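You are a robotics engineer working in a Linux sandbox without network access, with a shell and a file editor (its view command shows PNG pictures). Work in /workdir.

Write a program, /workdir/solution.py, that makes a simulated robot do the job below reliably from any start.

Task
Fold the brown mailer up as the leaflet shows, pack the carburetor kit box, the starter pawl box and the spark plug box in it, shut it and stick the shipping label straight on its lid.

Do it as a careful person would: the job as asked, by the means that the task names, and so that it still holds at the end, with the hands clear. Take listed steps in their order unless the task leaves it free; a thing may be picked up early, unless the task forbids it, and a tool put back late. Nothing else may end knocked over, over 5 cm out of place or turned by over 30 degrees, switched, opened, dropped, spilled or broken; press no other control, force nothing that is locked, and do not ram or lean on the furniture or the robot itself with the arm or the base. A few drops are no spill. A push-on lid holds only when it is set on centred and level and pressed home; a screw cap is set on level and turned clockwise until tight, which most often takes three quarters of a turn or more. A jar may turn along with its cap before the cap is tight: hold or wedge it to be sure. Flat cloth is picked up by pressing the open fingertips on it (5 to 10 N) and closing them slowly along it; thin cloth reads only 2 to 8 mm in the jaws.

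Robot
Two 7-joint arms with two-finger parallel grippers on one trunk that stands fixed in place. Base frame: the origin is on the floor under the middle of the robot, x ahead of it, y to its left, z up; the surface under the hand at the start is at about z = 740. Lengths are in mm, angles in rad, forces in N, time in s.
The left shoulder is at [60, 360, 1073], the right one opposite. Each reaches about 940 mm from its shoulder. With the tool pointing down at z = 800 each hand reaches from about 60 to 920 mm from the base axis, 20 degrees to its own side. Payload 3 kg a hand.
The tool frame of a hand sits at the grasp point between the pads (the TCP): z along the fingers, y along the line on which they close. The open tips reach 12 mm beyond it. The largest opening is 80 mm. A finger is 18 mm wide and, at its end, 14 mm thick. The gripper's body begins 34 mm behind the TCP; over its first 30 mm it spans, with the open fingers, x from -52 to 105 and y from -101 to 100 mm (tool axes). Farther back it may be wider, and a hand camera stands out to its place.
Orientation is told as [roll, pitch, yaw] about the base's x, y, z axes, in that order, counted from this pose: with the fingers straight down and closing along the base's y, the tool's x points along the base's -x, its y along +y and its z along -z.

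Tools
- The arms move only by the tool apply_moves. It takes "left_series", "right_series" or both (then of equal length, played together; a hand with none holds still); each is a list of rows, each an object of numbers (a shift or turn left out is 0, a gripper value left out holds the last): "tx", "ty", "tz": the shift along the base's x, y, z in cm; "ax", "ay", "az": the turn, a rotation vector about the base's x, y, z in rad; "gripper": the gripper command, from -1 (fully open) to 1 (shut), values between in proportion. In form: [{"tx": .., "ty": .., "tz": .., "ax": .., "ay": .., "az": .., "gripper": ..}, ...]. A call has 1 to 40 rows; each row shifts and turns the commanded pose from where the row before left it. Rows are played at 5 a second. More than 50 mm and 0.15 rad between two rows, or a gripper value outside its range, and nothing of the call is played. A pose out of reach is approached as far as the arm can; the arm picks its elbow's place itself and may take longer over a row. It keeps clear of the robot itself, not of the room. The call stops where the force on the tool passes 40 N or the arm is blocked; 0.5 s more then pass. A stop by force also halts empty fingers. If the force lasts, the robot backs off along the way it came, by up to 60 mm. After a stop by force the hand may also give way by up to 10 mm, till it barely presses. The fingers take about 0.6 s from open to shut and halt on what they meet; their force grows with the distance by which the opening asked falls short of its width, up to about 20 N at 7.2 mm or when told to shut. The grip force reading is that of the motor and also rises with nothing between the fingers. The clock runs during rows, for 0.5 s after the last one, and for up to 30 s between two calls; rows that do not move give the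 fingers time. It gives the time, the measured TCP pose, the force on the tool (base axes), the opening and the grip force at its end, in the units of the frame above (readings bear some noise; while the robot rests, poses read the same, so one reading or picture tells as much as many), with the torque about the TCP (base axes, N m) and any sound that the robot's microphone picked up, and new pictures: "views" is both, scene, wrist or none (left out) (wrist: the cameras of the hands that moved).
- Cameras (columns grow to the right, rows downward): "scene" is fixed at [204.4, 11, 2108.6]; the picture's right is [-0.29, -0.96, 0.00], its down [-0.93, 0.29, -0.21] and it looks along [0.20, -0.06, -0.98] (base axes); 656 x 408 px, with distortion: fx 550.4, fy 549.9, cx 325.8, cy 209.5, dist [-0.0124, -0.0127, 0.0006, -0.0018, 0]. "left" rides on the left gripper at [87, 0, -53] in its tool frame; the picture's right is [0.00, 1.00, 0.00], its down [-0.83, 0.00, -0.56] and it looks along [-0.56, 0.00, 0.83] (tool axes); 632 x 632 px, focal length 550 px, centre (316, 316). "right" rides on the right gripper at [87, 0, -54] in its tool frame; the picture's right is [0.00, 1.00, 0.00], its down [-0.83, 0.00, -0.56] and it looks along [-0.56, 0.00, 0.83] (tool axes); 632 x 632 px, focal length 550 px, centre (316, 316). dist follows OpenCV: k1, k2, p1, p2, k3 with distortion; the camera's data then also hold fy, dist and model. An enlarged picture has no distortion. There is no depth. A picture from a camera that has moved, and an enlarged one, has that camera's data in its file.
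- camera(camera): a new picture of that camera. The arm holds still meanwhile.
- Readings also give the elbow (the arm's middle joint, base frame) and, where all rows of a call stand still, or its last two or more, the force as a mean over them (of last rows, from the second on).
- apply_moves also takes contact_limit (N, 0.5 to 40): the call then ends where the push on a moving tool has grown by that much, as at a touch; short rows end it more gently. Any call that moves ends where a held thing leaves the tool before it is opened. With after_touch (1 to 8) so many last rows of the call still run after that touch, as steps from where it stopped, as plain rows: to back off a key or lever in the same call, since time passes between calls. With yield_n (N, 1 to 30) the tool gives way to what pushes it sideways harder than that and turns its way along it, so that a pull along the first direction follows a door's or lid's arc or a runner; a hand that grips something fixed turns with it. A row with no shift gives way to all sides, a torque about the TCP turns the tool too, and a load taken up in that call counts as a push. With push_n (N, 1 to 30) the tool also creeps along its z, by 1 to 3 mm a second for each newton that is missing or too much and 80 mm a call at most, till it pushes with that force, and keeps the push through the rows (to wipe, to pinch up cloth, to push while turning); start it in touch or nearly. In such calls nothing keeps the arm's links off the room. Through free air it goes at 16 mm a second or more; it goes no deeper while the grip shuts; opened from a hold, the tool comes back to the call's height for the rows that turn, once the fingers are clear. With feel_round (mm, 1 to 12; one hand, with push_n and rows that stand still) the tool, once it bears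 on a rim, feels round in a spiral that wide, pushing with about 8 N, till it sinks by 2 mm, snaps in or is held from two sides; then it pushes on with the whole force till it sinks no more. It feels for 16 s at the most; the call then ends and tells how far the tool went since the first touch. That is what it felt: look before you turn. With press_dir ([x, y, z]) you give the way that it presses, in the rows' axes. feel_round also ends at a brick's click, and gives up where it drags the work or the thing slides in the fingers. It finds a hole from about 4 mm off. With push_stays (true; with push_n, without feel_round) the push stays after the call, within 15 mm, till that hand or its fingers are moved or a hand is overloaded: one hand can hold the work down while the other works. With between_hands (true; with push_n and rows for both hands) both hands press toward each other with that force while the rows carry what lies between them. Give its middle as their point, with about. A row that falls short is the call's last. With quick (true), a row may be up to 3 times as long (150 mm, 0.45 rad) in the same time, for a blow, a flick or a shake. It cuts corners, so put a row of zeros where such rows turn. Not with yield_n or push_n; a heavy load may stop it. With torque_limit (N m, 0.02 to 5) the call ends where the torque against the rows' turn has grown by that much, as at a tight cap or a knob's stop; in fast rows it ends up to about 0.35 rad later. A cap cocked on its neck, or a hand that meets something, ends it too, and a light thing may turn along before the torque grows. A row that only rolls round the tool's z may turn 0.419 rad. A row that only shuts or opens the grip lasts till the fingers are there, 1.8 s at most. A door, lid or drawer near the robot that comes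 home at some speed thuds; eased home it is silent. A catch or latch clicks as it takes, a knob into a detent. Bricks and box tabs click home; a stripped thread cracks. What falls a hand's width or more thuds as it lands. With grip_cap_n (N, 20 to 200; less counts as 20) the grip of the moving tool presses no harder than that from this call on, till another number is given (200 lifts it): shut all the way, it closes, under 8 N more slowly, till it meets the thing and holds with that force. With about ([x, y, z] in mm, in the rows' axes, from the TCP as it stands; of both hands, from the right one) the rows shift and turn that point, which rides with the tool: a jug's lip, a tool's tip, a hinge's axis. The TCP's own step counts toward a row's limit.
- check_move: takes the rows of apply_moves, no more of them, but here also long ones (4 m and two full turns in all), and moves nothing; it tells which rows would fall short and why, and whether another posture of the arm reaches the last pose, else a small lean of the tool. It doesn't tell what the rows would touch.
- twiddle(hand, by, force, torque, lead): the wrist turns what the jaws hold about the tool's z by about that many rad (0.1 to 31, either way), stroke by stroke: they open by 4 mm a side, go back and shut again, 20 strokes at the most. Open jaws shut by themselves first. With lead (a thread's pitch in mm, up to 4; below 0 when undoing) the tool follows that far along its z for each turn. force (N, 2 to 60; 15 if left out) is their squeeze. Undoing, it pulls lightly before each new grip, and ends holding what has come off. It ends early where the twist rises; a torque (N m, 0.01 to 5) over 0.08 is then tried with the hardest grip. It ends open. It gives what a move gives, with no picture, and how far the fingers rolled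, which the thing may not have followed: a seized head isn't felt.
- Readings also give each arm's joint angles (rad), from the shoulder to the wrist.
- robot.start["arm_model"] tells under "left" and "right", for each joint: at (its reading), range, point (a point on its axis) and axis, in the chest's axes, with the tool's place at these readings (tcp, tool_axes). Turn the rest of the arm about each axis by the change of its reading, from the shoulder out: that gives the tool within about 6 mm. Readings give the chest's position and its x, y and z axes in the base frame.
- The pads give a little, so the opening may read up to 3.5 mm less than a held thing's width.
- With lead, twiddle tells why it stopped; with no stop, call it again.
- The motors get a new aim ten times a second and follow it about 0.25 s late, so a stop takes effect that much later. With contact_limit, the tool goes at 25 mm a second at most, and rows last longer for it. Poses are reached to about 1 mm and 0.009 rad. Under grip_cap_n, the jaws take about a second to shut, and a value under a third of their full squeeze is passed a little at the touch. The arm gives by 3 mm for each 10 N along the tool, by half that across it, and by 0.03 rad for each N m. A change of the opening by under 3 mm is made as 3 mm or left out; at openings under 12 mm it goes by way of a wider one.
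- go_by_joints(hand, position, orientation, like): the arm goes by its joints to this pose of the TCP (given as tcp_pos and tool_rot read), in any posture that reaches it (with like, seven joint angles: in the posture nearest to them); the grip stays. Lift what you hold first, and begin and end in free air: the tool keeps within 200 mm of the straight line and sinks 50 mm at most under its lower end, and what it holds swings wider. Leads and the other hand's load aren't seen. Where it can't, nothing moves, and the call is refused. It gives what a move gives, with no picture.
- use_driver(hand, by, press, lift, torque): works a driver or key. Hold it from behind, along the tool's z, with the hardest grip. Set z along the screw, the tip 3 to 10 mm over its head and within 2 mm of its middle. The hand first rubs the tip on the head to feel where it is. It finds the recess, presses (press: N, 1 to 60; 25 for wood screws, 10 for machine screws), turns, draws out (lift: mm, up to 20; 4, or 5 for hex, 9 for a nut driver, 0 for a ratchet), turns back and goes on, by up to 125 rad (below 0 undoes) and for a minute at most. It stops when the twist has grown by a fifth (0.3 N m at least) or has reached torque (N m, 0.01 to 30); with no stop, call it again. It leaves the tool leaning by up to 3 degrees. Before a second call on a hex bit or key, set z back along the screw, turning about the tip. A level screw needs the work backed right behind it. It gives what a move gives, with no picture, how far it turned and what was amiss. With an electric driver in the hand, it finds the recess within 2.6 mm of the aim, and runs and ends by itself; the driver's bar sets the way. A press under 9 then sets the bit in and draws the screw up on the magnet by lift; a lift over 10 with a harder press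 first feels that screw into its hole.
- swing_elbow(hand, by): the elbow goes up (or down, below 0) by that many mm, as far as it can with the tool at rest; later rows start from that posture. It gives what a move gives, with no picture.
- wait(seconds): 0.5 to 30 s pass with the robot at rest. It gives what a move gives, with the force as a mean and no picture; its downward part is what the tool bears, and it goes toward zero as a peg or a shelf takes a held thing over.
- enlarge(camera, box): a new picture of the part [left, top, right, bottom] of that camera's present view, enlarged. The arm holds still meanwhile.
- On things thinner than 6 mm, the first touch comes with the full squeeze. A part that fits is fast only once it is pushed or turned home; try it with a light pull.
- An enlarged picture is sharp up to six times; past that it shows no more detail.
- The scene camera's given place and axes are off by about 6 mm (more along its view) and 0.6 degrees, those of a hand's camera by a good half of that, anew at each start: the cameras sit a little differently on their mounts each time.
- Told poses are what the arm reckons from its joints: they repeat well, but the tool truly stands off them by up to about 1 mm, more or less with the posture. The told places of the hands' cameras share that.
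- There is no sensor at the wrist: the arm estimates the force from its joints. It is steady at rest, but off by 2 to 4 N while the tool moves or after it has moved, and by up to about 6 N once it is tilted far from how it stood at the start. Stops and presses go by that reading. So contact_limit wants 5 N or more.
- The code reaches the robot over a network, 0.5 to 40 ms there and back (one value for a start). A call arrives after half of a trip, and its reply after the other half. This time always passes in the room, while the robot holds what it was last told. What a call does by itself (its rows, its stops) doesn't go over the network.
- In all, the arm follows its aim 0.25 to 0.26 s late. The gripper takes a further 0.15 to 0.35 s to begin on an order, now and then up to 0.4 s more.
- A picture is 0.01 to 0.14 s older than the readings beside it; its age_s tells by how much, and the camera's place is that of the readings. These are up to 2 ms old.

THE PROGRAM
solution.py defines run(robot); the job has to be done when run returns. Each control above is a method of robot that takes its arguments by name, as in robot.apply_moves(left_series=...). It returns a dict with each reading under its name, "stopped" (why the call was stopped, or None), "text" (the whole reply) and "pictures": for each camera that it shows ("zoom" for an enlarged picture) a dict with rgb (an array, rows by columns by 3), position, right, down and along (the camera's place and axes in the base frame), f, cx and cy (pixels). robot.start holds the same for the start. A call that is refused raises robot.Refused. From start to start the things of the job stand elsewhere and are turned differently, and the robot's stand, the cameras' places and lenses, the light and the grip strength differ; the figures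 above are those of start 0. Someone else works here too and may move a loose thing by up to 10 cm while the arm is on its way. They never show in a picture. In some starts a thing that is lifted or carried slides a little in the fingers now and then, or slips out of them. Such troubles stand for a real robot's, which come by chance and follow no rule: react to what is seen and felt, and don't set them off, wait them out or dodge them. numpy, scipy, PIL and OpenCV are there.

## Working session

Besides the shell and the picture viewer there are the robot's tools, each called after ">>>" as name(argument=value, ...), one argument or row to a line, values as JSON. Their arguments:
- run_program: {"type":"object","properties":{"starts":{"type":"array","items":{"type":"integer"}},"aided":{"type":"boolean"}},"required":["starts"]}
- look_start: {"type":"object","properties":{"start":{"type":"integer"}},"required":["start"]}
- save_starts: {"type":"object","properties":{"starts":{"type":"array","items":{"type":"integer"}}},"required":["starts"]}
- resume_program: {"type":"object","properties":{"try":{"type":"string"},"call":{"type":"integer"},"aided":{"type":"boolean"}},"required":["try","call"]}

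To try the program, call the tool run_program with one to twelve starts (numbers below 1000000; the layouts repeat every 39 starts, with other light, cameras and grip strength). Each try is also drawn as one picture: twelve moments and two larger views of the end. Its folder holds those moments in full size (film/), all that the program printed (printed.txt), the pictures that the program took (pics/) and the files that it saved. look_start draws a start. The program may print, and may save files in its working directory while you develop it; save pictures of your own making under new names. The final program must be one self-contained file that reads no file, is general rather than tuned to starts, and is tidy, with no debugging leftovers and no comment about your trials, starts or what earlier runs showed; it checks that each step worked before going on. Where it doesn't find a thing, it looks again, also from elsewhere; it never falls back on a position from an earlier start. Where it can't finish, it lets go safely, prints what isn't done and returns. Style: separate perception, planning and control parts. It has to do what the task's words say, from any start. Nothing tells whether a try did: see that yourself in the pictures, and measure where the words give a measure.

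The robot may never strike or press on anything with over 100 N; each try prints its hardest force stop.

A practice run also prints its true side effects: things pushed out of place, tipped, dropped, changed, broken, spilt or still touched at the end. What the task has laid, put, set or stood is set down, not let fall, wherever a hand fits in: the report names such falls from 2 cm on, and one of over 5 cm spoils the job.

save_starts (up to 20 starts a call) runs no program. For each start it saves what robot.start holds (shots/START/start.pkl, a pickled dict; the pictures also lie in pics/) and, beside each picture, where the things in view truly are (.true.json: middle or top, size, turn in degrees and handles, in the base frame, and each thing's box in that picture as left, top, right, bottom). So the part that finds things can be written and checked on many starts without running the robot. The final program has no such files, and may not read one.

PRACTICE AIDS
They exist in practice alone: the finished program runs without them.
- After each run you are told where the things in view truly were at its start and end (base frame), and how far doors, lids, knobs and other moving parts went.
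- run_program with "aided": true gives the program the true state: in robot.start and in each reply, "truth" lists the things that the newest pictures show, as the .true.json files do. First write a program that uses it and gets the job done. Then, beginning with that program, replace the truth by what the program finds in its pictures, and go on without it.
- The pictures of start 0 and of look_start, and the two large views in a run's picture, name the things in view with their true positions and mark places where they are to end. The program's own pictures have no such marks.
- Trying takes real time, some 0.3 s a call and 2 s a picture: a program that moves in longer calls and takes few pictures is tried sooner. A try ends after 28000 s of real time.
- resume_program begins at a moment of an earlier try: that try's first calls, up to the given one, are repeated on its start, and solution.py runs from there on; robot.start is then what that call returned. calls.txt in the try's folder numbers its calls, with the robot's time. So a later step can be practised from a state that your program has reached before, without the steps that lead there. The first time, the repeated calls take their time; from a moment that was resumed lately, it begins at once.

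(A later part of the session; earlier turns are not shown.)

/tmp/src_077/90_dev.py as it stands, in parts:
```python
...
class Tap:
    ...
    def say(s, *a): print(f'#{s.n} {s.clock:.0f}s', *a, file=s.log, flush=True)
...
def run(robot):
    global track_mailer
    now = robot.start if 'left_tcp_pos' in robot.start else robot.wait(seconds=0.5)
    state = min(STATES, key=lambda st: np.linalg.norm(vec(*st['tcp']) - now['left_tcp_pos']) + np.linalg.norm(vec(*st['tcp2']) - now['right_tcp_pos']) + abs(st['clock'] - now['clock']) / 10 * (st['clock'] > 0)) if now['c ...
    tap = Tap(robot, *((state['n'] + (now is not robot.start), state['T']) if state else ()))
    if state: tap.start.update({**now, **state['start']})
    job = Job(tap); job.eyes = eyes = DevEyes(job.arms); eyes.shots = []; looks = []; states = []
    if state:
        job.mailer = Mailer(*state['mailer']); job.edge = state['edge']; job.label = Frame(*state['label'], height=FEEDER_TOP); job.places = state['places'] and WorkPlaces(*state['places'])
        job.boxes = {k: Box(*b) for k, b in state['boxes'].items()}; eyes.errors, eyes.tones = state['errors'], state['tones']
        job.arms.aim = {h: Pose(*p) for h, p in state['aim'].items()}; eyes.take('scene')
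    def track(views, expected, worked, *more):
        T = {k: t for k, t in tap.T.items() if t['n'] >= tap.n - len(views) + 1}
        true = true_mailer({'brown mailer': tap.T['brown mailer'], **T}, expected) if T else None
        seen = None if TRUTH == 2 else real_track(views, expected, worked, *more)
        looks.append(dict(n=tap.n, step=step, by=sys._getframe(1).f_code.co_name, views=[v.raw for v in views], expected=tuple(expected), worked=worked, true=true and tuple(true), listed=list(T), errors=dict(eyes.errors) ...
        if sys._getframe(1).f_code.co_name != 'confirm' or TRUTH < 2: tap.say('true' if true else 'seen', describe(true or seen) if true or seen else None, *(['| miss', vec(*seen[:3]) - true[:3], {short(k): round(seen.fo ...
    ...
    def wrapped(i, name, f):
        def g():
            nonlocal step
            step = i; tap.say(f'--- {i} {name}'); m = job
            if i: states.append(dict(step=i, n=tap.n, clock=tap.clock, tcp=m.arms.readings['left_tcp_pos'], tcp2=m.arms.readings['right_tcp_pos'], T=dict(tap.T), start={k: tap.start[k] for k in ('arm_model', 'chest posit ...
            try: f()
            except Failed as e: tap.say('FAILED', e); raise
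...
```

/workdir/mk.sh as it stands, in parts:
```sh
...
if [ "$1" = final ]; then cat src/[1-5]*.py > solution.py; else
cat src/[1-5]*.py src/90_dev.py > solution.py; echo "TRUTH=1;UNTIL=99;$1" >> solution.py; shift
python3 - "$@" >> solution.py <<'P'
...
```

```bash
cd /workdir && python3 - <<'P'
p='src/90_dev.py'
s=open(p).read()
s=s.replace("job.edge = state['edge'];","job.edge = state['edge']; job.end = job.arms.kinematics['left'].wall = state.get('end', 750);")
s=s.replace("edge=m.edge, label=","edge=m.edge, end=m.end, label=")
s=s.replace("step = i; tap.say(f'--- {i} {name}'); m = job","step = i; tap.say(f'--- {i} {name}', *([job.edge, job.end] if i == 1 else [])); m = job")
open(p,'w').write(s)
P
./mk.sh "TRUTH=0;UNTIL=99;ATTEMPTS=4"; sed -n 310,460p src/50_job.py
```

```text
ok
            box = self.boxes[name] = self.search(lambda views: find_box(views, name, self.edge), views, hand)
            if np.linalg.norm(box_lookout(hand, box, self.edge).p - self.arms.aim[hand].p) < 25:
                return box, hand
        raise Failed(f"the {name} does not keep still")

    def draw_box(self, hand, name):
        """Draw a box, under the fingertips, to where the hand gets round it."""
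        shift = plan_drawing(hand, self.boxes[name], self.other_boxes(name), self.mailer, self.edge, self.end)
        on_top = drawing_pose(hand, self.boxes[name], shift)
        self.arms.travel(hand, on_top + 115 * Z)
        self.arms.go(hand, *[on_top + height * Z for height in (80, 45, 22, 10, 4, 0, -2.5)])
        self.arms.go(hand, *[on_top + (shift - 2.5 * Z)] * 2, step=8)
        self.arms.lift(hand, 115)
        self.boxes[name] = self.boxes[name].shifted(shift)

    def pick_box(self, name):
        """Lift a box; returns the hand that holds it."""
        for _ in range(5):
            box, hand = self.find_box_again(name)
            if max(overreach(hand, box, self.edge), crowding(hand, box, self.other_boxes(name), self.mailer)) > 0:
                self.draw_box(hand, name)
                continue
            self.arms.go(hand, *[box_grasp(hand, box, above, GRIP_PLAY) for above in (80, 28)], step=25)
            if not self.arms.go(hand, box_grasp(hand, box, 0, GRIP_PLAY), step=5, contact_limit=8):
                self.arms.grip(hand, box.size[1] - 8)
                if abs(self.arms.width(hand) - box.size[1]) < 5:
                    self.load = hand, name
                    self.arms.go(hand, box_grasp(hand, box, 105, -8), step=22, carrying=True)
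                    return hand
                self.arms.grip(hand, box.size[1] + GRIP_PLAY)
            self.arms.lift(hand, 100)
        raise Failed(f"the fingers do not get hold of the {name}")

    def park_box(self, name, path):
        spot = plan_parking(self.boxes[name], self.other_boxes(name), path, self.places, self.edge, self.end)
        if spot is None:
            raise Failed(f"there is no room for the {name}")
        for hand in HANDS:
            self.arms.travel(hand, rest_pose(hand))
        self.set_on_table(self.pick_box(name), name, self.boxes[name]._replace(x=spot.x, y=spot.y))

    def pack(self, name):
        if not box_in_mailer(self.views, name, self.mailer):
            self.bring_to(self.places.packing)
            hand = self.pick_box(name)
            box, pose_at = self.boxes[name], functools.partial(packing_pose, self.mailer.frame, name)
            self.go_round(hand, pose_at(95, box.size[1] - 8))
            self.confirm()
            self.set_down(hand, box, pose_at)
            self.look()
            if not box_in_mailer(self.views, name, self.mailer):
                raise Failed(f"the {name} is not in the mailer")
        del self.boxes[name]

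    # ---- the front and back walls

    def fold_front_wall(self):
        if abs(self.mailer.x - self.edge - 100) > 9 or abs(wrap(self.mailer.yaw + 90)) > 5:
            self.place_blank()
        aside = np.clip(self.mailer.y - np.interp(self.mailer.x, (360, 440), (25, -80)), -40, 32)
        frame = self.frame("right").moved(aside)
        outside = behind(frame, -1, WALL_CREASE + WALL + 12, 0, 28)
        self.stand_by("left")
        self.arms.travel("right", outside + 110 * Z, ready_for=on_wall(frame, -1, 70))
        self.press("left", self.frame("left").pose(-aside, 21, 0, 180, (14, 26)), 27)
        self.arms.go("right", *[outside + height * Z for height in (75, 45, 28, 20)])
        if self.arms.go("right", outside + -12 * Z, step=5, contact_limit=7):
            self.edge -= 16
            raise Failed("the blank does not overhang the table")
        self.arms.go("right", *[under_front_wall(frame, angle) for angle in (0, 8, 18, 30, 42, 52)],
                     *[on_wall(frame, -1, angle) for angle in range(70, 151, 10)], step=8)
        self.arms.wait(6)
        self.arms.go("right", *[on_wall(frame, -1, angle) for angle in (125, 100, 70)], step=15)
        self.arms.lift("right", 90)
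        self.arms.lift("left", 130)
        self.arms.travel("left", scoop(self.frame("left"), 125, 150))
        self.look({"front wall": 84})
        self.check("front wall", 72)

    def hold_base(self):
        self.press("right", self.frame("right").pose(-20, -30, 0, 0, (0, -14)), 25, confirmed=True)

    def raise_lid(self):
        """Tip the blank to get a finger under the tuck flap, and swing that up."""
        if self.fold("back wall") > 30:
            return
        self.arms.travel("left", scoop(self.frame("left"), 125, 150))
        held = self.shift("right", self.pinch("right", FAR_PINCH), self.places.back)
        self.look()
        frame, tipped = self.frame("left"), functools.partial(tipping_blank, self.frame("right"), wall_pinch(held, 0))
        self.arms.move({"right": [tipped(angle) for angle in (4, 8, 12, 15, 15, 15)],
                        "left": [scoop(frame, *place) for place in
                                 ((120, 130), (115, 110), (108, 90), (100, 70), (90, 14), (60, 12))]},
                       step=10, turn=4, carrying=True)
        self.arms.move({"right": [tipped(angle) for angle in (10, 5, 2, 0)],
                        "left": [scoop(frame, 62, 14), *[scoop_swing(frame, angle) for angle in (12, 16, 21)]]},
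                       step=7, turn=2.5, carrying=True)
        self.unpinch("right", held)
        self.hold_base()
        self.arms.go("left", *[scoop_swing(frame, angle) for angle in range(25, 91, 5)], step=10)
        self.arms.wait(4)
        self.arms.go("left", *[behind_flap(frame.moved(32), angle) for angle in (86, 75, 65, 55, 46, 37)], step=15)
        self.look({"back wall": 44})
        self.check("back wall", 30)

    def fold_back_wall(self):
        if self.fold("back wall") > 60:
            return
        frame = self.frame("left").moved(32)
        way = way_behind_lid(frame, self.fold("back wall"))
        if self.arms.force("right")[2] < 9:
            self.hold_base()
        if np.linalg.norm(way[0].p - self.arms.aim["left"].p) > 70:
            del way[0]
            self.go_round("left", way[0] + 50 * Z)
        self.arms.go("left", *way, step=15)
        self.arms.go("left", *[on_wall(frame, 1, angle) for angle in (80, 90, 100, 110, 120, 130, 140, 145, 150)],
                     step=5)
        self.arms.wait(10)
        self.arms.go("left", *[on_wall(frame, 1, angle) for angle in (130, 110, 90, 70)],
                     behind(frame, 1, 162, 45, 30), leanest("left", lambda lean: behind(frame, 1, 222, 160, lean), 20),
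                     step=12)
        self.arms.go("left", self.arms.aim["left"] + frame.way(230, -20, 20))
        self.arms.lift("right", 140)
        self.stand_by("right", "left")
        self.look({"back wall": 75, "lid": -22})
        self.check("back wall", 60)

    # ---- the ears and the sides

    def fold_ear(self, hand, end):
        self.bring_to(self.places.sides)
        other, ear = OTHER[hand], f"{hand} {ENDS[end]} ear"
        frame, wall, first = self.frame(hand), self.fold(f"{ENDS[end]} wall"), self.fold(ear) - 8
        start = on_ear(frame, end, wall, first, 7)
        self.arms.travel(hand, start.drawn_back(130), swivel=55 if end > 0 else 30)
        if end > 0:
            self.press(other, strip_holder(self.frame(other), 0), 12)
        else:
            held = self.pinch(other)
            self.arms.go(other, wall_pinch(held, 0) + -3.5 * Z)
        self.arms.go(hand, *[start.drawn_back(distance) for distance in (95, 60, 36, 20, 9, 0)])
        self.arms.go(hand, *[on_ear(frame, end, wall, angle) for angle in range(0, 151, 15) if angle > first], step=8)
        self.arms.wait(6)
        self.arms.go(hand, *[on_ear(frame, end, wall, angle) for angle in (130, 110, 90, 70)],
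                     on_ear(frame, end, wall, 70, 6), step=12)
        self.arms.go(hand, self.arms.aim[hand].drawn_back(65), step=25)
        self.stand_by(hand)
        if end > 0:
            self.arms.lift(other, 130)
        else:
```

>>> run_program(
  starts=[87,99,90,106,109,83,116,94,84,96,114,104],
  aided=true,
)

```text
start 87: the program ran to its end; ended at 927 s after 645 calls; force stops 1, the hardest at 40 N; side effects: none; picture: runs/078_start87/film.png
truly, at the start (base frame, mm): brown mailer middle [519.0, -101.0, 741.0], turned -123.0 degrees; carburetor kit box middle [599.0, 283.0, 748.0], turned 43.0 degrees; brown mailer inside top [522.0, -104.0, 743.0], turned -123.0 degrees; starter pawl box middle [711.0, 253.0, 748.0], turned 40.0 degrees; spark plug box middle [621.0, 164.0, 751.0], turned -99.0 degrees; shipping label middle [504.0, -519.0, 815.0], turned -97.0 degrees; brown mailer right back ear middle [529.0, -255.0, 742.0], turned to 0.0 degrees (shut 90.0, open 0.0); brown mailer left inner wall middle [629.0, 68.0, 742.0], turned to 0.0 degrees (shut 90.0, open 0.0); brown mailer right outer wall middle [447.0, -211.0, 741.0], turned to 0.0 degrees (shut 90.0, open 0.0); brown mailer right wall top middle [428.0, -241.0, 741.0], turned to 0.0 degrees (shut 90.0, open 0.0); brown mailer right inner wall middle [408.0, -271.0, 742.0], turned to 0.0 degrees (shut 90.0, open 0.0); brown mailer left wall top middle [610.0, 38.0, 742.0], turned to 0.0 degrees (shut 90.0, open 0.0); brown mailer right lid wing middle [615.0, -297.0, 741.0], turned to 0.0 degrees (shut 90.0, open 0.0); brown mailer left front ear middle [508.0, 52.0, 741.0], turned to 0.0 degrees (shut 90.0, open 0.0); brown mailer left outer wall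 middle [590.0, 8.0, 742.0], turned to 0.0 degrees (shut 90.0, open 0.0); brown mailer back wall middle [598.0, -153.0, 741.0], turned to -0.0 degrees (shut 90.0, open 0.0)
truly, at the end (base frame, mm): brown mailer middle [457.0, -30.0, 741.0], turned -91.0 degrees; shipping label middle [504.0, -519.0, 815.0], turned -97.0 degrees; brown mailer left wall top middle [459.0, 66.0, 807.0], turned to 84.2 degrees (shut 90.0, open 0.0); brown mailer right wall top middle [455.0, -125.0, 807.0], turned to 88.2 degrees (shut 90.0, open 0.0); brown mailer left outer wall middle [459.0, 69.0, 774.0], turned to 89.6 degrees (shut 90.0, open 0.0); brown mailer right outer wall middle [455.0, -128.0, 774.0], turned to 89.6 degrees (shut 90.0, open 0.0); brown mailer left lid wing middle [459.0, 58.0, 780.0], turned to 89.1 degrees (shut 90.0, open 0.0); brown mailer left inner wall middle [459.0, 62.0, 775.0], turned to 95.1 degrees (shut 90.0, open 0.0); brown mailer right lid wing middle [456.0, -117.0, 780.0], turned to 89.1 degrees (shut 90.0, open 0.0); brown mailer right inner wall middle [455.0, -121.0, 775.0], turned to 91.1 degrees (shut 90.0, open 0.0); brown mailer left front ear middle [425.0, 66.0, 773.0], turned to 89.5 degrees (shut 90.0, open 0.0); brown mailer right front ear middle [421.0, -124.0, 773.0], turned to 89.5 degrees (shut 90.0, open 0.0); brown mailer lid middle [457.0, -30.0, 804.0], turned to 90.9 degrees (shut 90.0, open 0.0); label feeder middle [537.0, -523.0, 777.0], turned -97.0 degrees; brown mailer back wall middle [518.0, -31.0, 774.0], turned to 91.2 degrees (shut 90.0, open 0.0); brown mailer tuck flap middle [398.0, -28.0, 773.0], turned to 88.7 degrees (shut 90.0, open 0.0)
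truly, parts that move: brown mailer right back ear turns from 90 (shut) to 0 (open) degrees: 0 at the start, -1 to 149.2 on the way, 89.6 at the end; brown mailer left inner wall turns from 90 (shut) to 0 (open) degrees: 0 at the start, 0 to 109.8 on the way, 95.1 at the end; brown mailer right outer wall turns from 90 (shut) to 0 (open) degrees: 0 at the start, 0 to 90.4 on the way, 89.6 at the end; brown mailer right wall top turns from 90 (shut) to 0 (open) degrees: 0 at the start, -0.1 to 98.9 on the way, 88.2 at the end; brown mailer right inner wall turns from 90 (shut) to 0 (open) degrees: 0 at the start, 0 to 106.8 on the way, 91.1 at the end; brown mailer left wall top turns from 90 (shut) to 0 (open) degrees: 0 at the start, -0.1 to 86.9 on the way, 84.2 at the end; brown mailer right lid wing turns from 90 (shut) to 0 (open) degrees: 0 at the start, 0 to 148.5 on the way, 89.1 at the end; brown mailer left front ear turns from 90 (shut) to 0 (open) degrees: 0 at the start, -19.8 to 150.2 on the way, 89.5 at the end
Trying to pack the spark plug box: the fingers have lost their hold
Trying to shut the lid: stopped in row 7 (right hand): the force on the tool passed its limit at 40 N (the readings are from after the stop); the commanded pose is now the measured one
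Trying to stick the label on the lid: it is nowhere to be seen
Trying to stick the label on the lid: it is nowhere to be seen
Trying to stick the label on the lid: it is nowhere to be seen
Trying to stick the label on the lid: it is nowhere to be seen
undone ['stick the label on the lid'] 927s

start 99: the program ran to its end; ended at 859 s after 592 calls; force stops 0; side effects: none; picture: runs/078_start99/film.png
truly, at the start (base frame, mm): brown mailer middle [423.0, -77.0, 741.0], turned -65.0 degrees; carburetor kit box middle [664.0, 252.0, 748.0], turned -169.0 degrees; brown mailer inside top [427.0, -76.0, 743.0], turned -65.0 degrees; starter pawl box middle [468.0, 179.0, 748.0], turned -171.0 degrees; spark plug box middle [501.0, 315.0, 751.0], turned 167.0 degrees; shipping label middle [496.0, -531.0, 815.0], turned -56.0 degrees; brown mailer right wall top middle [493.0, -229.0, 741.0], turned to 0.0 degrees (shut 90.0, open 0.0); brown mailer right outer wall middle [478.0, -196.0, 741.0], turned to 0.0 degrees (shut 90.0, open 0.0); brown mailer right inner wall middle [508.0, -261.0, 741.0], turned to 0.0 degrees (shut 90.0, open 0.0); brown mailer right back ear middle [558.0, -150.0, 741.0], turned to 0.0 degrees (shut 90.0, open 0.0); brown mailer left lid wing middle [547.0, 102.0, 741.0], turned to 0.0 degrees (shut 90.0, open 0.0); brown mailer left back ear middle [456.0, 73.0, 741.0], turned to 0.0 degrees (shut 90.0, open 0.0); brown mailer left inner wall middle [338.0, 106.0, 741.0], turned to 0.0 degrees (shut 90.0, open 0.0); brown mailer back wall middle [509.0, -38.0, 741.0], turned to -0.0 degrees (shut 90.0, open 0.0); brown mailer right lid wing middle [640.0, -100.0, 741.0], turned to 0.0 degrees (shut 90.0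, open 0.0); brown mailer front wall middle [338.0, -116.0, 741.0], turned to 0.0 degrees (shut 90.0, open 0.0)
truly, at the end (base frame, mm): brown mailer middle [435.0, -26.0, 741.0], turned -90.0 degrees; shipping label middle [438.0, -46.0, 806.0], turned -90.0 degrees; brown mailer left wall top middle [434.0, 69.0, 807.0], turned to 81.9 degrees (shut 90.0, open 0.0); brown mailer right wall top middle [436.0, -122.0, 807.0], turned to 86.1 degrees (shut 90.0, open 0.0); brown mailer left outer wall middle [434.0, 72.0, 774.0], turned to 89.6 degrees (shut 90.0, open 0.0); brown mailer right outer wall middle [436.0, -125.0, 774.0], turned to 89.6 degrees (shut 90.0, open 0.0); brown mailer left lid wing middle [435.0, 61.0, 780.0], turned to 89.1 degrees (shut 90.0, open 0.0); brown mailer left inner wall middle [434.0, 65.0, 775.0], turned to 97.4 degrees (shut 90.0, open 0.0); brown mailer right lid wing middle [437.0, -114.0, 780.0], turned to 89.1 degrees (shut 90.0, open 0.0); brown mailer right inner wall middle [436.0, -118.0, 775.0], turned to 93.3 degrees (shut 90.0, open 0.0); brown mailer left front ear middle [400.0, 68.0, 773.0], turned to 89.5 degrees (shut 90.0, open 0.0); brown mailer right front ear middle [401.0, -122.0, 773.0], turned to 89.5 degrees (shut 90.0, open 0.0); label feeder middle [524.0, -513.0, 777.0], turned -56.0 degrees; brown mailer lid middle [436.0, -26.0, 804.0], turned to 91.5 degrees (shut 90.0, open 0.0); brown mailer back wall middle [496.0, -26.0, 774.0], turned to 90.7 degrees (shut 90.0, open 0.0); brown mailer tuck flap middle [376.0, -27.0, 773.0], turned to 88.1 degrees (shut 90.0, open 0.0)
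truly, parts that move: brown mailer right wall top turns from 90 (shut) to 0 (open) degrees: 0 at the start, -0.1 to 99.1 on the way, 86.1 at the end; brown mailer right outer wall turns from 90 (shut) to 0 (open) degrees: 0 at the start, 0 to 90.4 on the way, 89.6 at the end; brown mailer right inner wall turns from 90 (shut) to 0 (open) degrees: 0 at the start, 0 to 112.3 on the way, 93.3 at the end; brown mailer right back ear turns from 90 (shut) to 0 (open) degrees: 0 at the start, -1.1 to 148.2 on the way, 89.6 at the end; brown mailer left lid wing turns from 90 (shut) to 0 (open) degrees: 0 at the start, 0 to 146.3 on the way, 89.1 at the end; brown mailer left back ear turns from 90 (shut) to 0 (open) degrees: 0 at the start, -10 to 149.8 on the way, 89.6 at the end; brown mailer left inner wall turns from 90 (shut) to 0 (open) degrees: 0 at the start, 0 to 110.5 on the way, 97.4 at the end; brown mailer back wall turns from 90 (shut) to 0 (open) degrees: -0 at the start, -0 to 139.7 on the way, 90.7 at the end
Trying to stick the label on the lid: a pose is out of reach
Backing off: a pose is out of reach
undone [] 859s

start 90: the program ran to its end; ended at 867 s after 562 calls; force stops 0; side effects: none; picture: runs/078_start90/film.png
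truly, at the start (base frame, mm): brown mailer middle [460.0, -23.0, 741.0], turned -148.0 degrees; carburetor kit box middle [380.0, 204.0, 748.0], turned 30.0 degrees; brown mailer inside top [462.0, -26.0, 743.0], turned -148.0 degrees; starter pawl box middle [573.0, 221.0, 748.0], turned 8.0 degrees; spark plug box middle [595.0, 301.0, 751.0], turned 22.0 degrees; shipping label middle [482.0, -497.0, 815.0], turned -120.0 degrees; brown mailer tuck flap middle [605.0, -257.0, 741.0], turned to -0.0 degrees (shut 90.0, open 0.0); brown mailer lid middle [558.0, -181.0, 741.0], turned to -0.0 degrees (shut 90.0, open 0.0); brown mailer right lid wing middle [464.0, -240.0, 741.0], turned to 0.0 degrees (shut 90.0, open 0.0); brown mailer left lid wing middle [653.0, -123.0, 741.0], turned to 0.0 degrees (shut 90.0, open 0.0); brown mailer back wall middle [510.0, -103.0, 741.0], turned to -0.0 degrees (shut 90.0, open 0.0); brown mailer right back ear middle [405.0, -166.0, 741.0], turned to 0.0 degrees (shut 90.0, open 0.0); brown mailer left front ear middle [516.0, 121.0, 741.0], turned to -0.0 degrees (shut 90.0, open 0.0); brown mailer left back ear middle [613.0, -37.0, 741.0], turned to 0.0 degrees (shut 90.0, open 0.0); brown mailer left inner wall middle [632.0, 84.0, 741.0], turned to 0.0 degrees (shut 90.0, open 0.0); label feeder middle [511.0, -514.0, 777.0], turned -120.0 degrees
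truly, at the end (base frame, mm): brown mailer middle [439.0, -25.0, 741.0], turned -91.0 degrees; shipping label middle [440.0, -48.0, 806.0], turned -91.0 degrees; brown mailer left wall top middle [441.0, 70.0, 807.0], turned to 81.9 degrees (shut 90.0, open 0.0); brown mailer right wall top middle [437.0, -120.0, 807.0], turned to 87.2 degrees (shut 90.0, open 0.0); brown mailer left outer wall middle [441.0, 73.0, 774.0], turned to 89.6 degrees (shut 90.0, open 0.0); brown mailer right outer wall middle [436.0, -124.0, 774.0], turned to 89.6 degrees (shut 90.0, open 0.0); brown mailer left lid wing middle [441.0, 62.0, 780.0], turned to 89.1 degrees (shut 90.0, open 0.0); brown mailer left inner wall middle [440.0, 66.0, 775.0], turned to 97.4 degrees (shut 90.0, open 0.0); brown mailer right lid wing middle [438.0, -113.0, 780.0], turned to 89.1 degrees (shut 90.0, open 0.0); brown mailer right inner wall middle [437.0, -117.0, 775.0], turned to 92.2 degrees (shut 90.0, open 0.0); brown mailer left front ear middle [406.0, 71.0, 773.0], turned to 89.5 degrees (shut 90.0, open 0.0); brown mailer right front ear middle [402.0, -120.0, 773.0], turned to 89.5 degrees (shut 90.0, open 0.0); brown mailer lid middle [439.0, -25.0, 804.0], turned to 91.4 degrees (shut 90.0, open 0.0); brown mailer back wall middle [500.0, -26.0, 774.0], turned to 90.8 degrees (shut 90.0, open 0.0); brown mailer tuck flap middle [380.0, -24.0, 773.0], turned to 88.1 degrees (shut 90.0, open 0.0); brown mailer front wall middle [377.0, -24.0, 774.0], turned to 89.3 degrees (shut 90.0, open 0.0)
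truly, parts that move: brown mailer tuck flap turns from 90 (shut) to 0 (open) degrees: -0 at the start, -4.1 to 117.8 on the way, 88.1 at the end; brown mailer lid turns from 90 (shut) to 0 (open) degrees: -0 at the start, -51.2 to 91.5 on the way, 91.4 at the end; brown mailer right lid wing turns from 90 (shut) to 0 (open) degrees: 0 at the start, 0 to 147.4 on the way, 89.1 at the end; brown mailer left lid wing turns from 90 (shut) to 0 (open) degrees: 0 at the start, 0 to 149.1 on the way, 89.1 at the end; brown mailer back wall turns from 90 (shut) to 0 (open) degrees: -0 at the start, -0 to 140.6 on the way, 90.8 at the end; brown mailer right back ear turns from 90 (shut) to 0 (open) degrees: 0 at the start, -0.9 to 146.3 on the way, 89.6 at the end; brown mailer left front ear turns from 90 (shut) to 0 (open) degrees: -0 at the start, -20.3 to 151.5 on the way, 89.5 at the end; brown mailer left back ear turns from 90 (shut) to 0 (open) degrees: 0 at the start, -11.9 to 151.3 on the way, 89.6 at the end
undone [] 866s

start 106: the program ran to its end; ended at 895 s after 565 calls; force stops 0; side effects: none; picture: runs/078_start106/film.png
truly, at the start (base frame, mm): brown mailer middle [409.0, -90.0, 741.0], turned -58.0 degrees; carburetor kit box middle [474.0, 225.0, 748.0], turned -7.0 degrees; brown mailer inside top [413.0, -88.0, 743.0], turned -58.0 degrees; starter pawl box middle [635.0, 179.0, 748.0], turned 12.0 degrees; spark plug box middle [317.0, 254.0, 751.0], turned 19.0 degrees; shipping label middle [642.0, -314.0, 815.0], turned -65.0 degrees; brown mailer left lid wing middle [510.0, 102.0, 741.0], turned to 0.0 degrees (shut 90.0, open 0.0); brown mailer left back ear middle [424.0, 62.0, 741.0], turned to 0.0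 degrees (shut 90.0, open 0.0); label feeder middle [672.0, -300.0, 777.0], turned -65.0 degrees; brown mailer tuck flap middle [644.0, 54.0, 741.0], turned to -0.0 degrees (shut 90.0, open 0.0); brown mailer right inner wall middle [515.0, -262.0, 741.0], turned to 0.0 degrees (shut 90.0, open 0.0); brown mailer right wall top middle [497.0, -232.0, 741.0], turned to 0.0 degrees (shut 90.0, open 0.0); brown mailer lid middle [568.0, 7.0, 741.0], turned to -0.0 degrees (shut 90.0, open 0.0); brown mailer right outer wall middle [478.0, -202.0, 741.0], turned to 0.0 degrees (shut 90.0, open 0.0); brown mailer right back ear middle [552.0, -146.0, 741.0], turned to 0.0 degrees (shut 90.0, open 0.0); brown mailer left inner wall middle [303.0, 82.0, 741.0], turned to 0.0 degrees (shut 90.0, open 0.0)
truly, at the end (base frame, mm): brown mailer middle [426.0, -12.0, 741.0], turned -90.0 degrees; shipping label middle [427.0, -33.0, 806.0], turned -90.0 degrees; brown mailer left wall top middle [427.0, 84.0, 807.0], turned to 79.9 degrees (shut 90.0, open 0.0); brown mailer right wall top middle [425.0, -107.0, 807.0], turned to 85.6 degrees (shut 90.0, open 0.0); brown mailer left outer wall middle [427.0, 87.0, 774.0], turned to 89.7 degrees (shut 90.0, open 0.0); brown mailer right outer wall middle [425.0, -110.0, 774.0], turned to 89.6 degrees (shut 90.0, open 0.0); brown mailer left lid wing middle [428.0, 76.0, 780.0], turned to 89.1 degrees (shut 90.0, open 0.0); brown mailer left inner wall middle [427.0, 80.0, 776.0], turned to 99.4 degrees (shut 90.0, open 0.0); brown mailer right lid wing middle [426.0, -99.0, 780.0], turned to 89.1 degrees (shut 90.0, open 0.0); brown mailer right inner wall middle [425.0, -103.0, 775.0], turned to 93.8 degrees (shut 90.0,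 open 0.0); brown mailer right front ear middle [391.0, -106.0, 773.0], turned to 89.5 degrees (shut 90.0, open 0.0); label feeder middle [672.0, -300.0, 777.0], turned -65.0 degrees; brown mailer lid middle [427.0, -12.0, 804.0], turned to 91.3 degrees (shut 90.0, open 0.0); brown mailer back wall middle [487.0, -12.0, 774.0], turned to 90.9 degrees (shut 90.0, open 0.0); brown mailer tuck flap middle [367.0, -11.0, 773.0], turned to 88.3 degrees (shut 90.0, open 0.0); brown mailer front wall middle [364.0, -11.0, 774.0], turned to 89.3 degrees (shut 90.0, open 0.0)
truly, parts that move: brown mailer left lid wing turns from 90 (shut) to 0 (open) degrees: 0 at the start, 0 to 149.3 on the way, 89.1 at the end; brown mailer left back ear turns from 90 (shut) to 0 (open) degrees: 0 at the start, -12.6 to 151.1 on the way, 89.6 at the end; brown mailer tuck flap turns from 90 (shut) to 0 (open) degrees: -0 at the start, -3.9 to 119.2 on the way, 88.3 at the end; brown mailer right inner wall turns from 90 (shut) to 0 (open) degrees: 0 at the start, 0 to 110.6 on the way, 93.8 at the end; brown mailer right wall top turns from 90 (shut) to 0 (open) degrees: 0 at the start, -0.1 to 98.8 on the way, 85.6 at the end; brown mailer lid turns from 90 (shut) to 0 (open) degrees: -0 at the start, -51.7 to 91.5 on the way, 91.3 at the end; brown mailer right outer wall turns from 90 (shut) to 0 (open) degrees: 0 at the start, 0 to 90.4 on the way, 89.6 at the end; brown mailer right back ear turns from 90 (shut) to 0 (open) degrees: 0 at the start, -0.9 to 150.3 on the way, 89.6 at the end
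undone [] 895s

start 109: the program ran to its end; ended at 760 s after 402 calls; force stops 0; side effects: po carb broken; picture: runs/078_start109/film.png
truly, at the start (base frame, mm): brown mailer middle [376.0, 17.0, 741.0], turned -116.0 degrees; carburetor kit box middle [583.0, 348.0, 748.0], turned 59.0 degrees; brown mailer inside top [379.0, 15.0, 743.0], turned -116.0 degrees; starter pawl box middle [641.0, 169.0, 748.0], turned -104.0 degrees; spark plug box middle [341.0, 285.0, 751.0], turned 128.0 degrees; shipping label middle [618.0, -330.0, 815.0], turned -63.0 degrees; label feeder middle [647.0, -315.0, 777.0], turned -63.0 degrees; brown mailer tuck flap middle [623.0, -103.0, 741.0], turned to -0.0 degrees (shut 90.0, open 0.0); brown mailer right lid wing middle [496.0, -165.0, 741.0], turned to 0.0 degrees (shut 90.0, open 0.0); brown mailer lid middle [543.0, -64.0, 741.0], turned to -0.0 degrees (shut 90.0, open 0.0); leaflet middle [866.0, -59.0, 873.0], turned -85.0 degrees; brown mailer left inner wall middle [464.0, 199.0, 741.0], turned to 0.0 degrees (shut 90.0, open 0.0); brown mailer left lid wing middle [593.0, 35.0, 741.0], turned to 0.0 degrees (shut 90.0, open 0.0); brown mailer left wall top middle [448.0, 167.0, 741.0], turned to 0.0 degrees (shut 90.0, open 0.0); brown mailer back wall middle [460.0, -24.0, 741.0], turned to -0.0 degrees (shut 90.0, open 0.0); brown mailer right back ear middle [406.0, -134.0, 741.0], turned to 0.0 degrees (shut 90.0, open 0.0)
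truly, at the end (base frame, mm): brown mailer middle [430.0, 108.0, 794.0], turned -90.0 degrees; carburetor kit box middle [603.0, 394.0, 748.0], turned 58.0 degrees; brown mailer inside top [433.0, 108.0, 791.0], turned -90.0 degrees; starter pawl box middle [502.0, 413.0, 748.0], turned -103.0 degrees; shipping label middle [618.0, -330.0, 815.0], turned -63.0 degrees; brown mailer left wall top middle [477.0, 246.0, 822.0], turned to 41.6 degrees (shut 90.0, open 0.0); brown mailer right inner wall middle [432.0, -94.0, 796.0], turned to 0.5 degrees (shut 90.0, open 0.0); brown mailer left inner wall middle [490.0, 217.0, 830.0], turned to 63.6 degrees (shut 90.0, open 0.0); brown mailer right wall top middle [431.0, -59.0, 796.0], turned to 0.7 degrees (shut 90.0, open 0.0); brown mailer left front ear middle [440.0, 204.0, 844.0], turned to 89.0 degrees (shut 90.0, open 0.0); brown mailer left outer wall middle [452.0, 227.0, 807.0], turned to 51.9 degrees (shut 90.0, open 0.0); brown mailer right front ear middle [439.0, 13.0, 845.0], turned to 88.4 degrees (shut 90.0, open 0.0); brown mailer right outer wall middle [430.0, -23.0, 795.0], turned to 1.2 degrees (shut 90.0, open 0.0); brown mailer left back ear middle [482.0, 204.0, 778.0], turned to 87.4 degrees (shut 90.0, open 0.0); brown mailer right back ear middle [481.0, 11.0, 778.0], turned to 85.5 degrees (shut 90.0, open 0.0); brown mailer left lid wing middle [583.0, 219.0, 756.0], turned to -0.0 degrees (shut 90.0, open 0.0)
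truly, parts that move: brown mailer tuck flap turns from 90 (shut) to 0 (open) degrees: -0 at the start, -4.1 to 1.1 on the way, -1.3 at the end; brown mailer right lid wing turns from 90 (shut) to 0 (open) degrees: 0 at the start, 0 to 1.9 on the way, 1.1 at the end; brown mailer lid turns from 90 (shut) to 0 (open) degrees: -0 at the start, -52.1 to 9.8 on the way, -27.5 at the end; brown mailer left inner wall turns from 90 (shut) to 0 (open) degrees: 0 at the start, 0 to 111.5 on the way, 63.6 at the end; brown mailer left lid wing turns from 90 (shut) to 0 (open) degrees: 0 at the start, 0 to 0 on the way, -0 at the end; brown mailer left wall top turns from 90 (shut) to 0 (open) degrees: 0 at the start, -0.2 to 77.9 on the way, 41.6 at the end; brown mailer back wall turns from 90 (shut) to 0 (open) degrees: -0 at the start, -0 to 141.8 on the way, 79.3 at the end; brown mailer right back ear turns from 90 (shut) to 0 (open) degrees: 0 at the start, -1 to 148.2 on the way, 85.5 at the end
Trying to roll the left side in: the mailer is not where it was expected
Trying to roll the left side in: the mailer is nowhere to be seen
Trying to roll the left side in: the mailer is nowhere to be seen
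Trying to roll the left side in: the mailer is nowhere to be seen
undone ['roll the left side in'] 760s

start 83: the program ran to its end; ended at 490 s after 269 calls; force stops 2, the hardest at 40 N; side effects: po box on the floor; picture: runs/078_start83/film.png
truly, at the start (base frame, mm): brown mailer middle [611.0, -67.0, 741.0], turned 170.0 degrees; carburetor kit box middle [511.0, 129.0, 748.0], turned 5.0 degrees; brown mailer inside top [610.0, -71.0, 743.0], turned 170.0 degrees; starter pawl box middle [731.0, 233.0, 748.0], turned -130.0 degrees; spark plug box middle [632.0, 219.0, 751.0], turned 133.0 degrees; shipping label middle [519.0, -459.0, 815.0], turned -116.0 degrees; brown mailer lid middle [578.0, -250.0, 741.0], turned to -0.0 degrees (shut 90.0, open 0.0); brown mailer tuck flap middle [562.0, -338.0, 741.0], turned to -0.0 degrees (shut 90.0, open 0.0); brown mailer right lid wing middle [468.0, -231.0, 741.0], turned to 0.0 degrees (shut 90.0, open 0.0); brown mailer back wall middle [594.0, -160.0, 741.0], turned to -0.0 degrees (shut 90.0, open 0.0); brown mailer left lid wing middle [687.0, -271.0, 741.0], turned to 0.0 degrees (shut 90.0, open 0.0); label feeder middle [549.0, -474.0, 777.0], turned -116.0 degrees; brown mailer right back ear middle [474.0, -136.0, 741.0], turned to 0.0 degrees (shut 90.0, open 0.0); brown mailer left back ear middle [715.0, -180.0, 741.0], turned to 0.0 degrees (shut 90.0, open 0.0); brown mailer right front ear middle [507.0, 46.0, 741.0], turned to -0.0 degrees (shut 90.0, open 0.0); brown mailer front wall middle [628.0, 25.0, 741.0], turned to 0.0 degrees (shut 90.0, open 0.0)
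truly, at the end (base frame, mm): carburetor kit box middle [444.0, 275.0, 748.0], turned 5.0 degrees; starter pawl box middle [724.0, 296.0, 748.0], turned -130.0 degrees; spark plug box middle [602.0, 275.0, 751.0], turned 133.0 degrees; label feeder middle [549.0, -474.0, 777.0], turned -116.0 degrees
truly, parts that move: brown mailer lid turns from 90 (shut) to 0 (open) degrees: -0 at the start, -22 to 9.6 on the way, -21.8 at the end; brown mailer tuck flap turns from 90 (shut) to 0 (open) degrees: -0 at the start, -0.8 to 1.2 on the way, -0.4 at the end; brown mailer right lid wing turns from 90 (shut) to 0 (open) degrees: 0 at the start, 0 to 1.9 on the way, 1.2 at the end; brown mailer back wall turns from 90 (shut) to 0 (open) degrees: -0 at the start, -0 to 94.8 on the way, 32.1 at the end; brown mailer left lid wing turns from 90 (shut) to 0 (open) degrees: 0 at the start, 0 to 0.1 on the way, 0.1 at the end; brown mailer right back ear turns from 90 (shut) to 0 (open) degrees: 0 at the start, 0 to 0.2 on the way, 0.2 at the end; brown mailer left back ear turns from 90 (shut) to 0 (open) degrees: 0 at the start, 0 to 0 on the way, 0 at the end; brown mailer right front ear turns from 90 (shut) to 0 (open) degrees: -0 at the start, -19.6 to -0 on the way, -6.8 at the end
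Trying to fold the back wall up: stopped in row 38 (right hand): the force on the tool passed its limit at 40 N (the readings are from after the stop); the commanded pose is now the measured one
Trying to fold the back wall up: stopped in row 40 (right hand): the force on the tool passed its limit at 40 N (the readings are from after the stop); the commanded pose is now the measured one
Trying to fold the back wall up: the right hand finds nothing to press on
Trying to fold the back wall up: the mailer is nowhere to be seen
undone ['fold the back wall up'] 490s

start 116: the program ran to its end; ended at 935 s after 601 calls; force stops 1, the hardest at 40 N; side effects: none; picture: runs/078_start116/film.png
truly, at the start (base frame, mm): brown mailer middle [481.0, -133.0, 741.0], turned -74.0 degrees; carburetor kit box middle [701.0, 228.0, 748.0], turned -26.0 degrees; brown mailer inside top [485.0, -132.0, 743.0], turned -74.0 degrees; starter pawl box middle [708.0, 114.0, 748.0], turned 23.0 degrees; spark plug box middle [492.0, 195.0, 751.0], turned 110.0 degrees; shipping label middle [590.0, -481.0, 815.0], turned -76.0 degrees; brown mailer left inner wall middle [426.0, 61.0, 741.0], turned to 0.0 degrees (shut 90.0, open 0.0); brown mailer left wall top middle [436.0, 27.0, 741.0], turned to 0.0 degrees (shut 90.0, open 0.0); brown mailer left back ear middle [537.0, 10.0, 741.0], turned to 0.0 degrees (shut 90.0, open 0.0); brown mailer left outer wall middle [445.0, -7.0, 741.0], turned to 0.0 degrees (shut 90.0, open 0.0); brown mailer left lid wing middle [631.0, 25.0, 741.0], turned to 0.0 degrees (shut 90.0, open 0.0); brown mailer right inner wall middle [536.0, -328.0, 741.0], turned to 0.0 degrees (shut 90.0, open 0.0); brown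 mailer right wall top middle [527.0, -294.0, 741.0], turned to 0.0 degrees (shut 90.0, open 0.0); label feeder middle [622.0, -473.0, 777.0], turned -76.0 degrees; brown mailer right outer wall middle [517.0, -260.0, 741.0], turned to 0.0 degrees (shut 90.0, open 0.0); brown mailer right back ear middle [604.0, -226.0, 741.0], turned to 0.0 degrees (shut 90.0, open 0.0)
truly, at the end (base frame, mm): brown mailer middle [462.0, -50.0, 741.0], turned -93.0 degrees; shipping label middle [464.0, -66.0, 806.0], turned -93.0 degrees; brown mailer left wall top middle [467.0, 45.0, 807.0], turned to 80.1 degrees (shut 90.0, open 0.0); brown mailer right wall top middle [457.0, -145.0, 807.0], turned to 88.6 degrees (shut 90.0, open 0.0); brown mailer left outer wall middle [467.0, 48.0, 774.0], turned to 89.7 degrees (shut 90.0, open 0.0); brown mailer right outer wall middle [457.0, -149.0, 774.0], turned to 89.6 degrees (shut 90.0, open 0.0); brown mailer left inner wall middle [466.0, 41.0, 776.0], turned to 99.2 degrees (shut 90.0, open 0.0); brown mailer left lid wing middle [467.0, 37.0, 780.0], turned to 89.1 degrees (shut 90.0, open 0.0); brown mailer left front ear middle [432.0, 46.0, 773.0], turned to 89.6 degrees (shut 90.0, open 0.0); brown mailer right lid wing middle [458.0, -138.0, 780.0], turned to 89.1 degrees (shut 90.0, open 0.0); brown mailer right inner wall middle [457.0, -142.0, 775.0], turned to 90.8 degrees (shut 90.0, open 0.0); brown mailer right front ear middle [423.0, -144.0, 773.0], turned to 89.5 degrees (shut 90.0, open 0.0); label feeder middle [622.0, -473.0, 777.0], turned -76.0 degrees; brown mailer lid middle [463.0, -50.0, 804.0], turned to 91.5 degrees (shut 90.0, open 0.0); brown mailer back wall middle [523.0, -53.0, 774.0], turned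 to 90.7 degrees (shut 90.0, open 0.0); brown mailer tuck flap middle [403.0, -47.0, 773.0], turned to 88.1 degrees (shut 90.0, open 0.0)
truly, parts that move: brown mailer left inner wall turns from 90 (shut) to 0 (open) degrees: 0 at the start, 0 to 110.4 on the way, 99.2 at the end; brown mailer left wall top turns from 90 (shut) to 0 (open) degrees: 0 at the start, -0.1 to 84.9 on the way, 80.1 at the end; brown mailer left back ear turns from 90 (shut) to 0 (open) degrees: 0 at the start, -10.5 to 149.9 on the way, 89.6 at the end; brown mailer left outer wall turns from 90 (shut) to 0 (open) degrees: 0 at the start, 0 to 90.4 on the way, 89.7 at the end; brown mailer left lid wing turns from 90 (shut) to 0 (open) degrees: 0 at the start, 0 to 149.6 on the way, 89.1 at the end; brown mailer right inner wall turns from 90 (shut) to 0 (open) degrees: 0 at the start, 0 to 109.2 on the way, 90.8 at the end; brown mailer right wall top turns from 90 (shut) to 0 (open) degrees: 0 at the start, -0.1 to 99 on the way, 88.6 at the end; brown mailer right outer wall turns from 90 (shut) to 0 (open) degrees: 0 at the start, 0 to 90.4 on the way, 89.6 at the end
Trying to shut the lid: stopped in row 8 (right hand): the force on the tool passed its limit at 40 N (the readings are from after the stop); the commanded pose is now the measured one
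undone [] 935s

start 94: the program ran to its end; ended at 849 s after 565 calls; force stops 0; side effects: none; picture: runs/078_start94/film.png
truly, at the start (base frame, mm): brown mailer middle [519.0, 3.0, 741.0], turned -112.0 degrees; carburetor kit box middle [525.0, 413.0, 748.0], turned 77.0 degrees; brown mailer inside top [523.0, 2.0, 743.0], turned -112.0 degrees; starter pawl box middle [667.0, 393.0, 748.0], turned -5.0 degrees; spark plug box middle [495.0, 275.0, 751.0], turned -175.0 degrees; shipping label middle [636.0, -370.0, 815.0], turned -89.0 degrees; brown mailer right outer wall middle [470.0, -118.0, 741.0], turned to 0.0 degrees (shut 90.0, open 0.0); brown mailer right wall top middle [456.0, -151.0, 741.0], turned to 0.0 degrees (shut 90.0, open 0.0); brown mailer right back ear middle [559.0, -145.0, 741.0], turned to 0.0 degrees (shut 90.0, open 0.0); brown mailer right inner wall middle [443.0, -184.0, 741.0], turned to 0.0 degrees (shut 90.0, open 0.0); brown mailer right front ear middle [387.0, -75.0, 741.0], turned to -0.0 degrees (shut 90.0, open 0.0); brown mailer back wall middle [606.0, -32.0, 741.0], turned to -0.0 degrees (shut 90.0, open 0.0); brown mailer front wall middle [433.0, 39.0, 741.0], turned to 0.0 degrees (shut 90.0, open 0.0); brown mailer right lid wing middle [651.0, -171.0, 741.0], turned to 0.0 degrees (shut 90.0, open 0.0); brown mailer lid middle [692.0, -67.0, 741.0], turned to -0.0 degrees (shut 90.0, open 0.0); brown mailer left front ear middle [480.0, 152.0, 741.0], turned to -0.0 degrees (shut 90.0, open 0.0)
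truly, at the end (base frame, mm): brown mailer middle [421.0, -39.0, 741.0], turned -91.0 degrees; shipping label middle [425.0, -56.0, 806.0], turned -91.0 degrees; brown mailer left wall top middle [423.0, 56.0, 807.0], turned to 81.4 degrees (shut 90.0, open 0.0); brown mailer right wall top middle [419.0, -134.0, 807.0], turned to 86.9 degrees (shut 90.0, open 0.0); brown mailer left outer wall middle [423.0, 59.0, 774.0], turned to 89.6 degrees (shut 90.0, open 0.0); brown mailer right outer wall middle [419.0, -138.0, 774.0], turned to 89.6 degrees (shut 90.0, open 0.0); brown mailer left lid wing middle [423.0, 48.0, 780.0], turned to 89.1 degrees (shut 90.0, open 0.0); brown mailer left inner wall middle [423.0, 52.0, 776.0], turned to 97.9 degrees (shut 90.0, open 0.0); brown mailer right lid wing middle [419.0, -127.0, 780.0], turned to 89.1 degrees (shut 90.0, open 0.0); brown mailer right inner wall middle [419.0, -131.0, 775.0], turned to 92.5 degrees (shut 90.0, open 0.0); brown mailer left front ear middle [388.0, 57.0, 773.0], turned to 89.5 degrees (shut 90.0, open 0.0); brown mailer right front ear middle [384.0, -134.0, 773.0], turned to 89.5 degrees (shut 90.0, open 0.0); label feeder middle [669.0, -369.0, 777.0], turned -89.0 degrees; brown mailer lid middle [421.0, -39.0, 804.0], turned to 91.2 degrees (shut 90.0, open 0.0); brown mailer back wall middle [482.0, -40.0, 774.0], turned to 91.0 degrees (shut 90.0, open 0.0); brown mailer tuck flap middle [362.0, -38.0, 773.0], turned to 88.4 degrees (shut 90.0, open 0.0)
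truly, parts that move: brown mailer right outer wall turns from 90 (shut) to 0 (open) degrees: 0 at the start, 0 to 90.4 on the way, 89.6 at the end; brown mailer right wall top turns from 90 (shut) to 0 (open) degrees: 0 at the start, -0.1 to 98.9 on the way, 86.9 at the end; brown mailer right back ear turns from 90 (shut) to 0 (open) degrees: 0 at the start, -1 to 147.8 on the way, 89.6 at the end; brown mailer right inner wall turns from 90 (shut) to 0 (open) degrees: 0 at the start, 0 to 110.3 on the way, 92.5 at the end; brown mailer right front ear turns from 90 (shut) to 0 (open) degrees: -0 at the start, -23.2 to 149.7 on the way, 89.5 at the end; brown mailer back wall turns from 90 (shut) to 0 (open) degrees: -0 at the start, -0 to 140.9 on the way, 91 at the end; brown mailer front wall turns from 90 (shut) to 0 (open) degrees: 0 at the start, 0 to 144.8 on the way, 89.3 at the end; brown mailer right lid wing turns from 90 (shut) to 0 (open) degrees: 0 at the start, 0 to 148.7 on the way, 89.1 at the end
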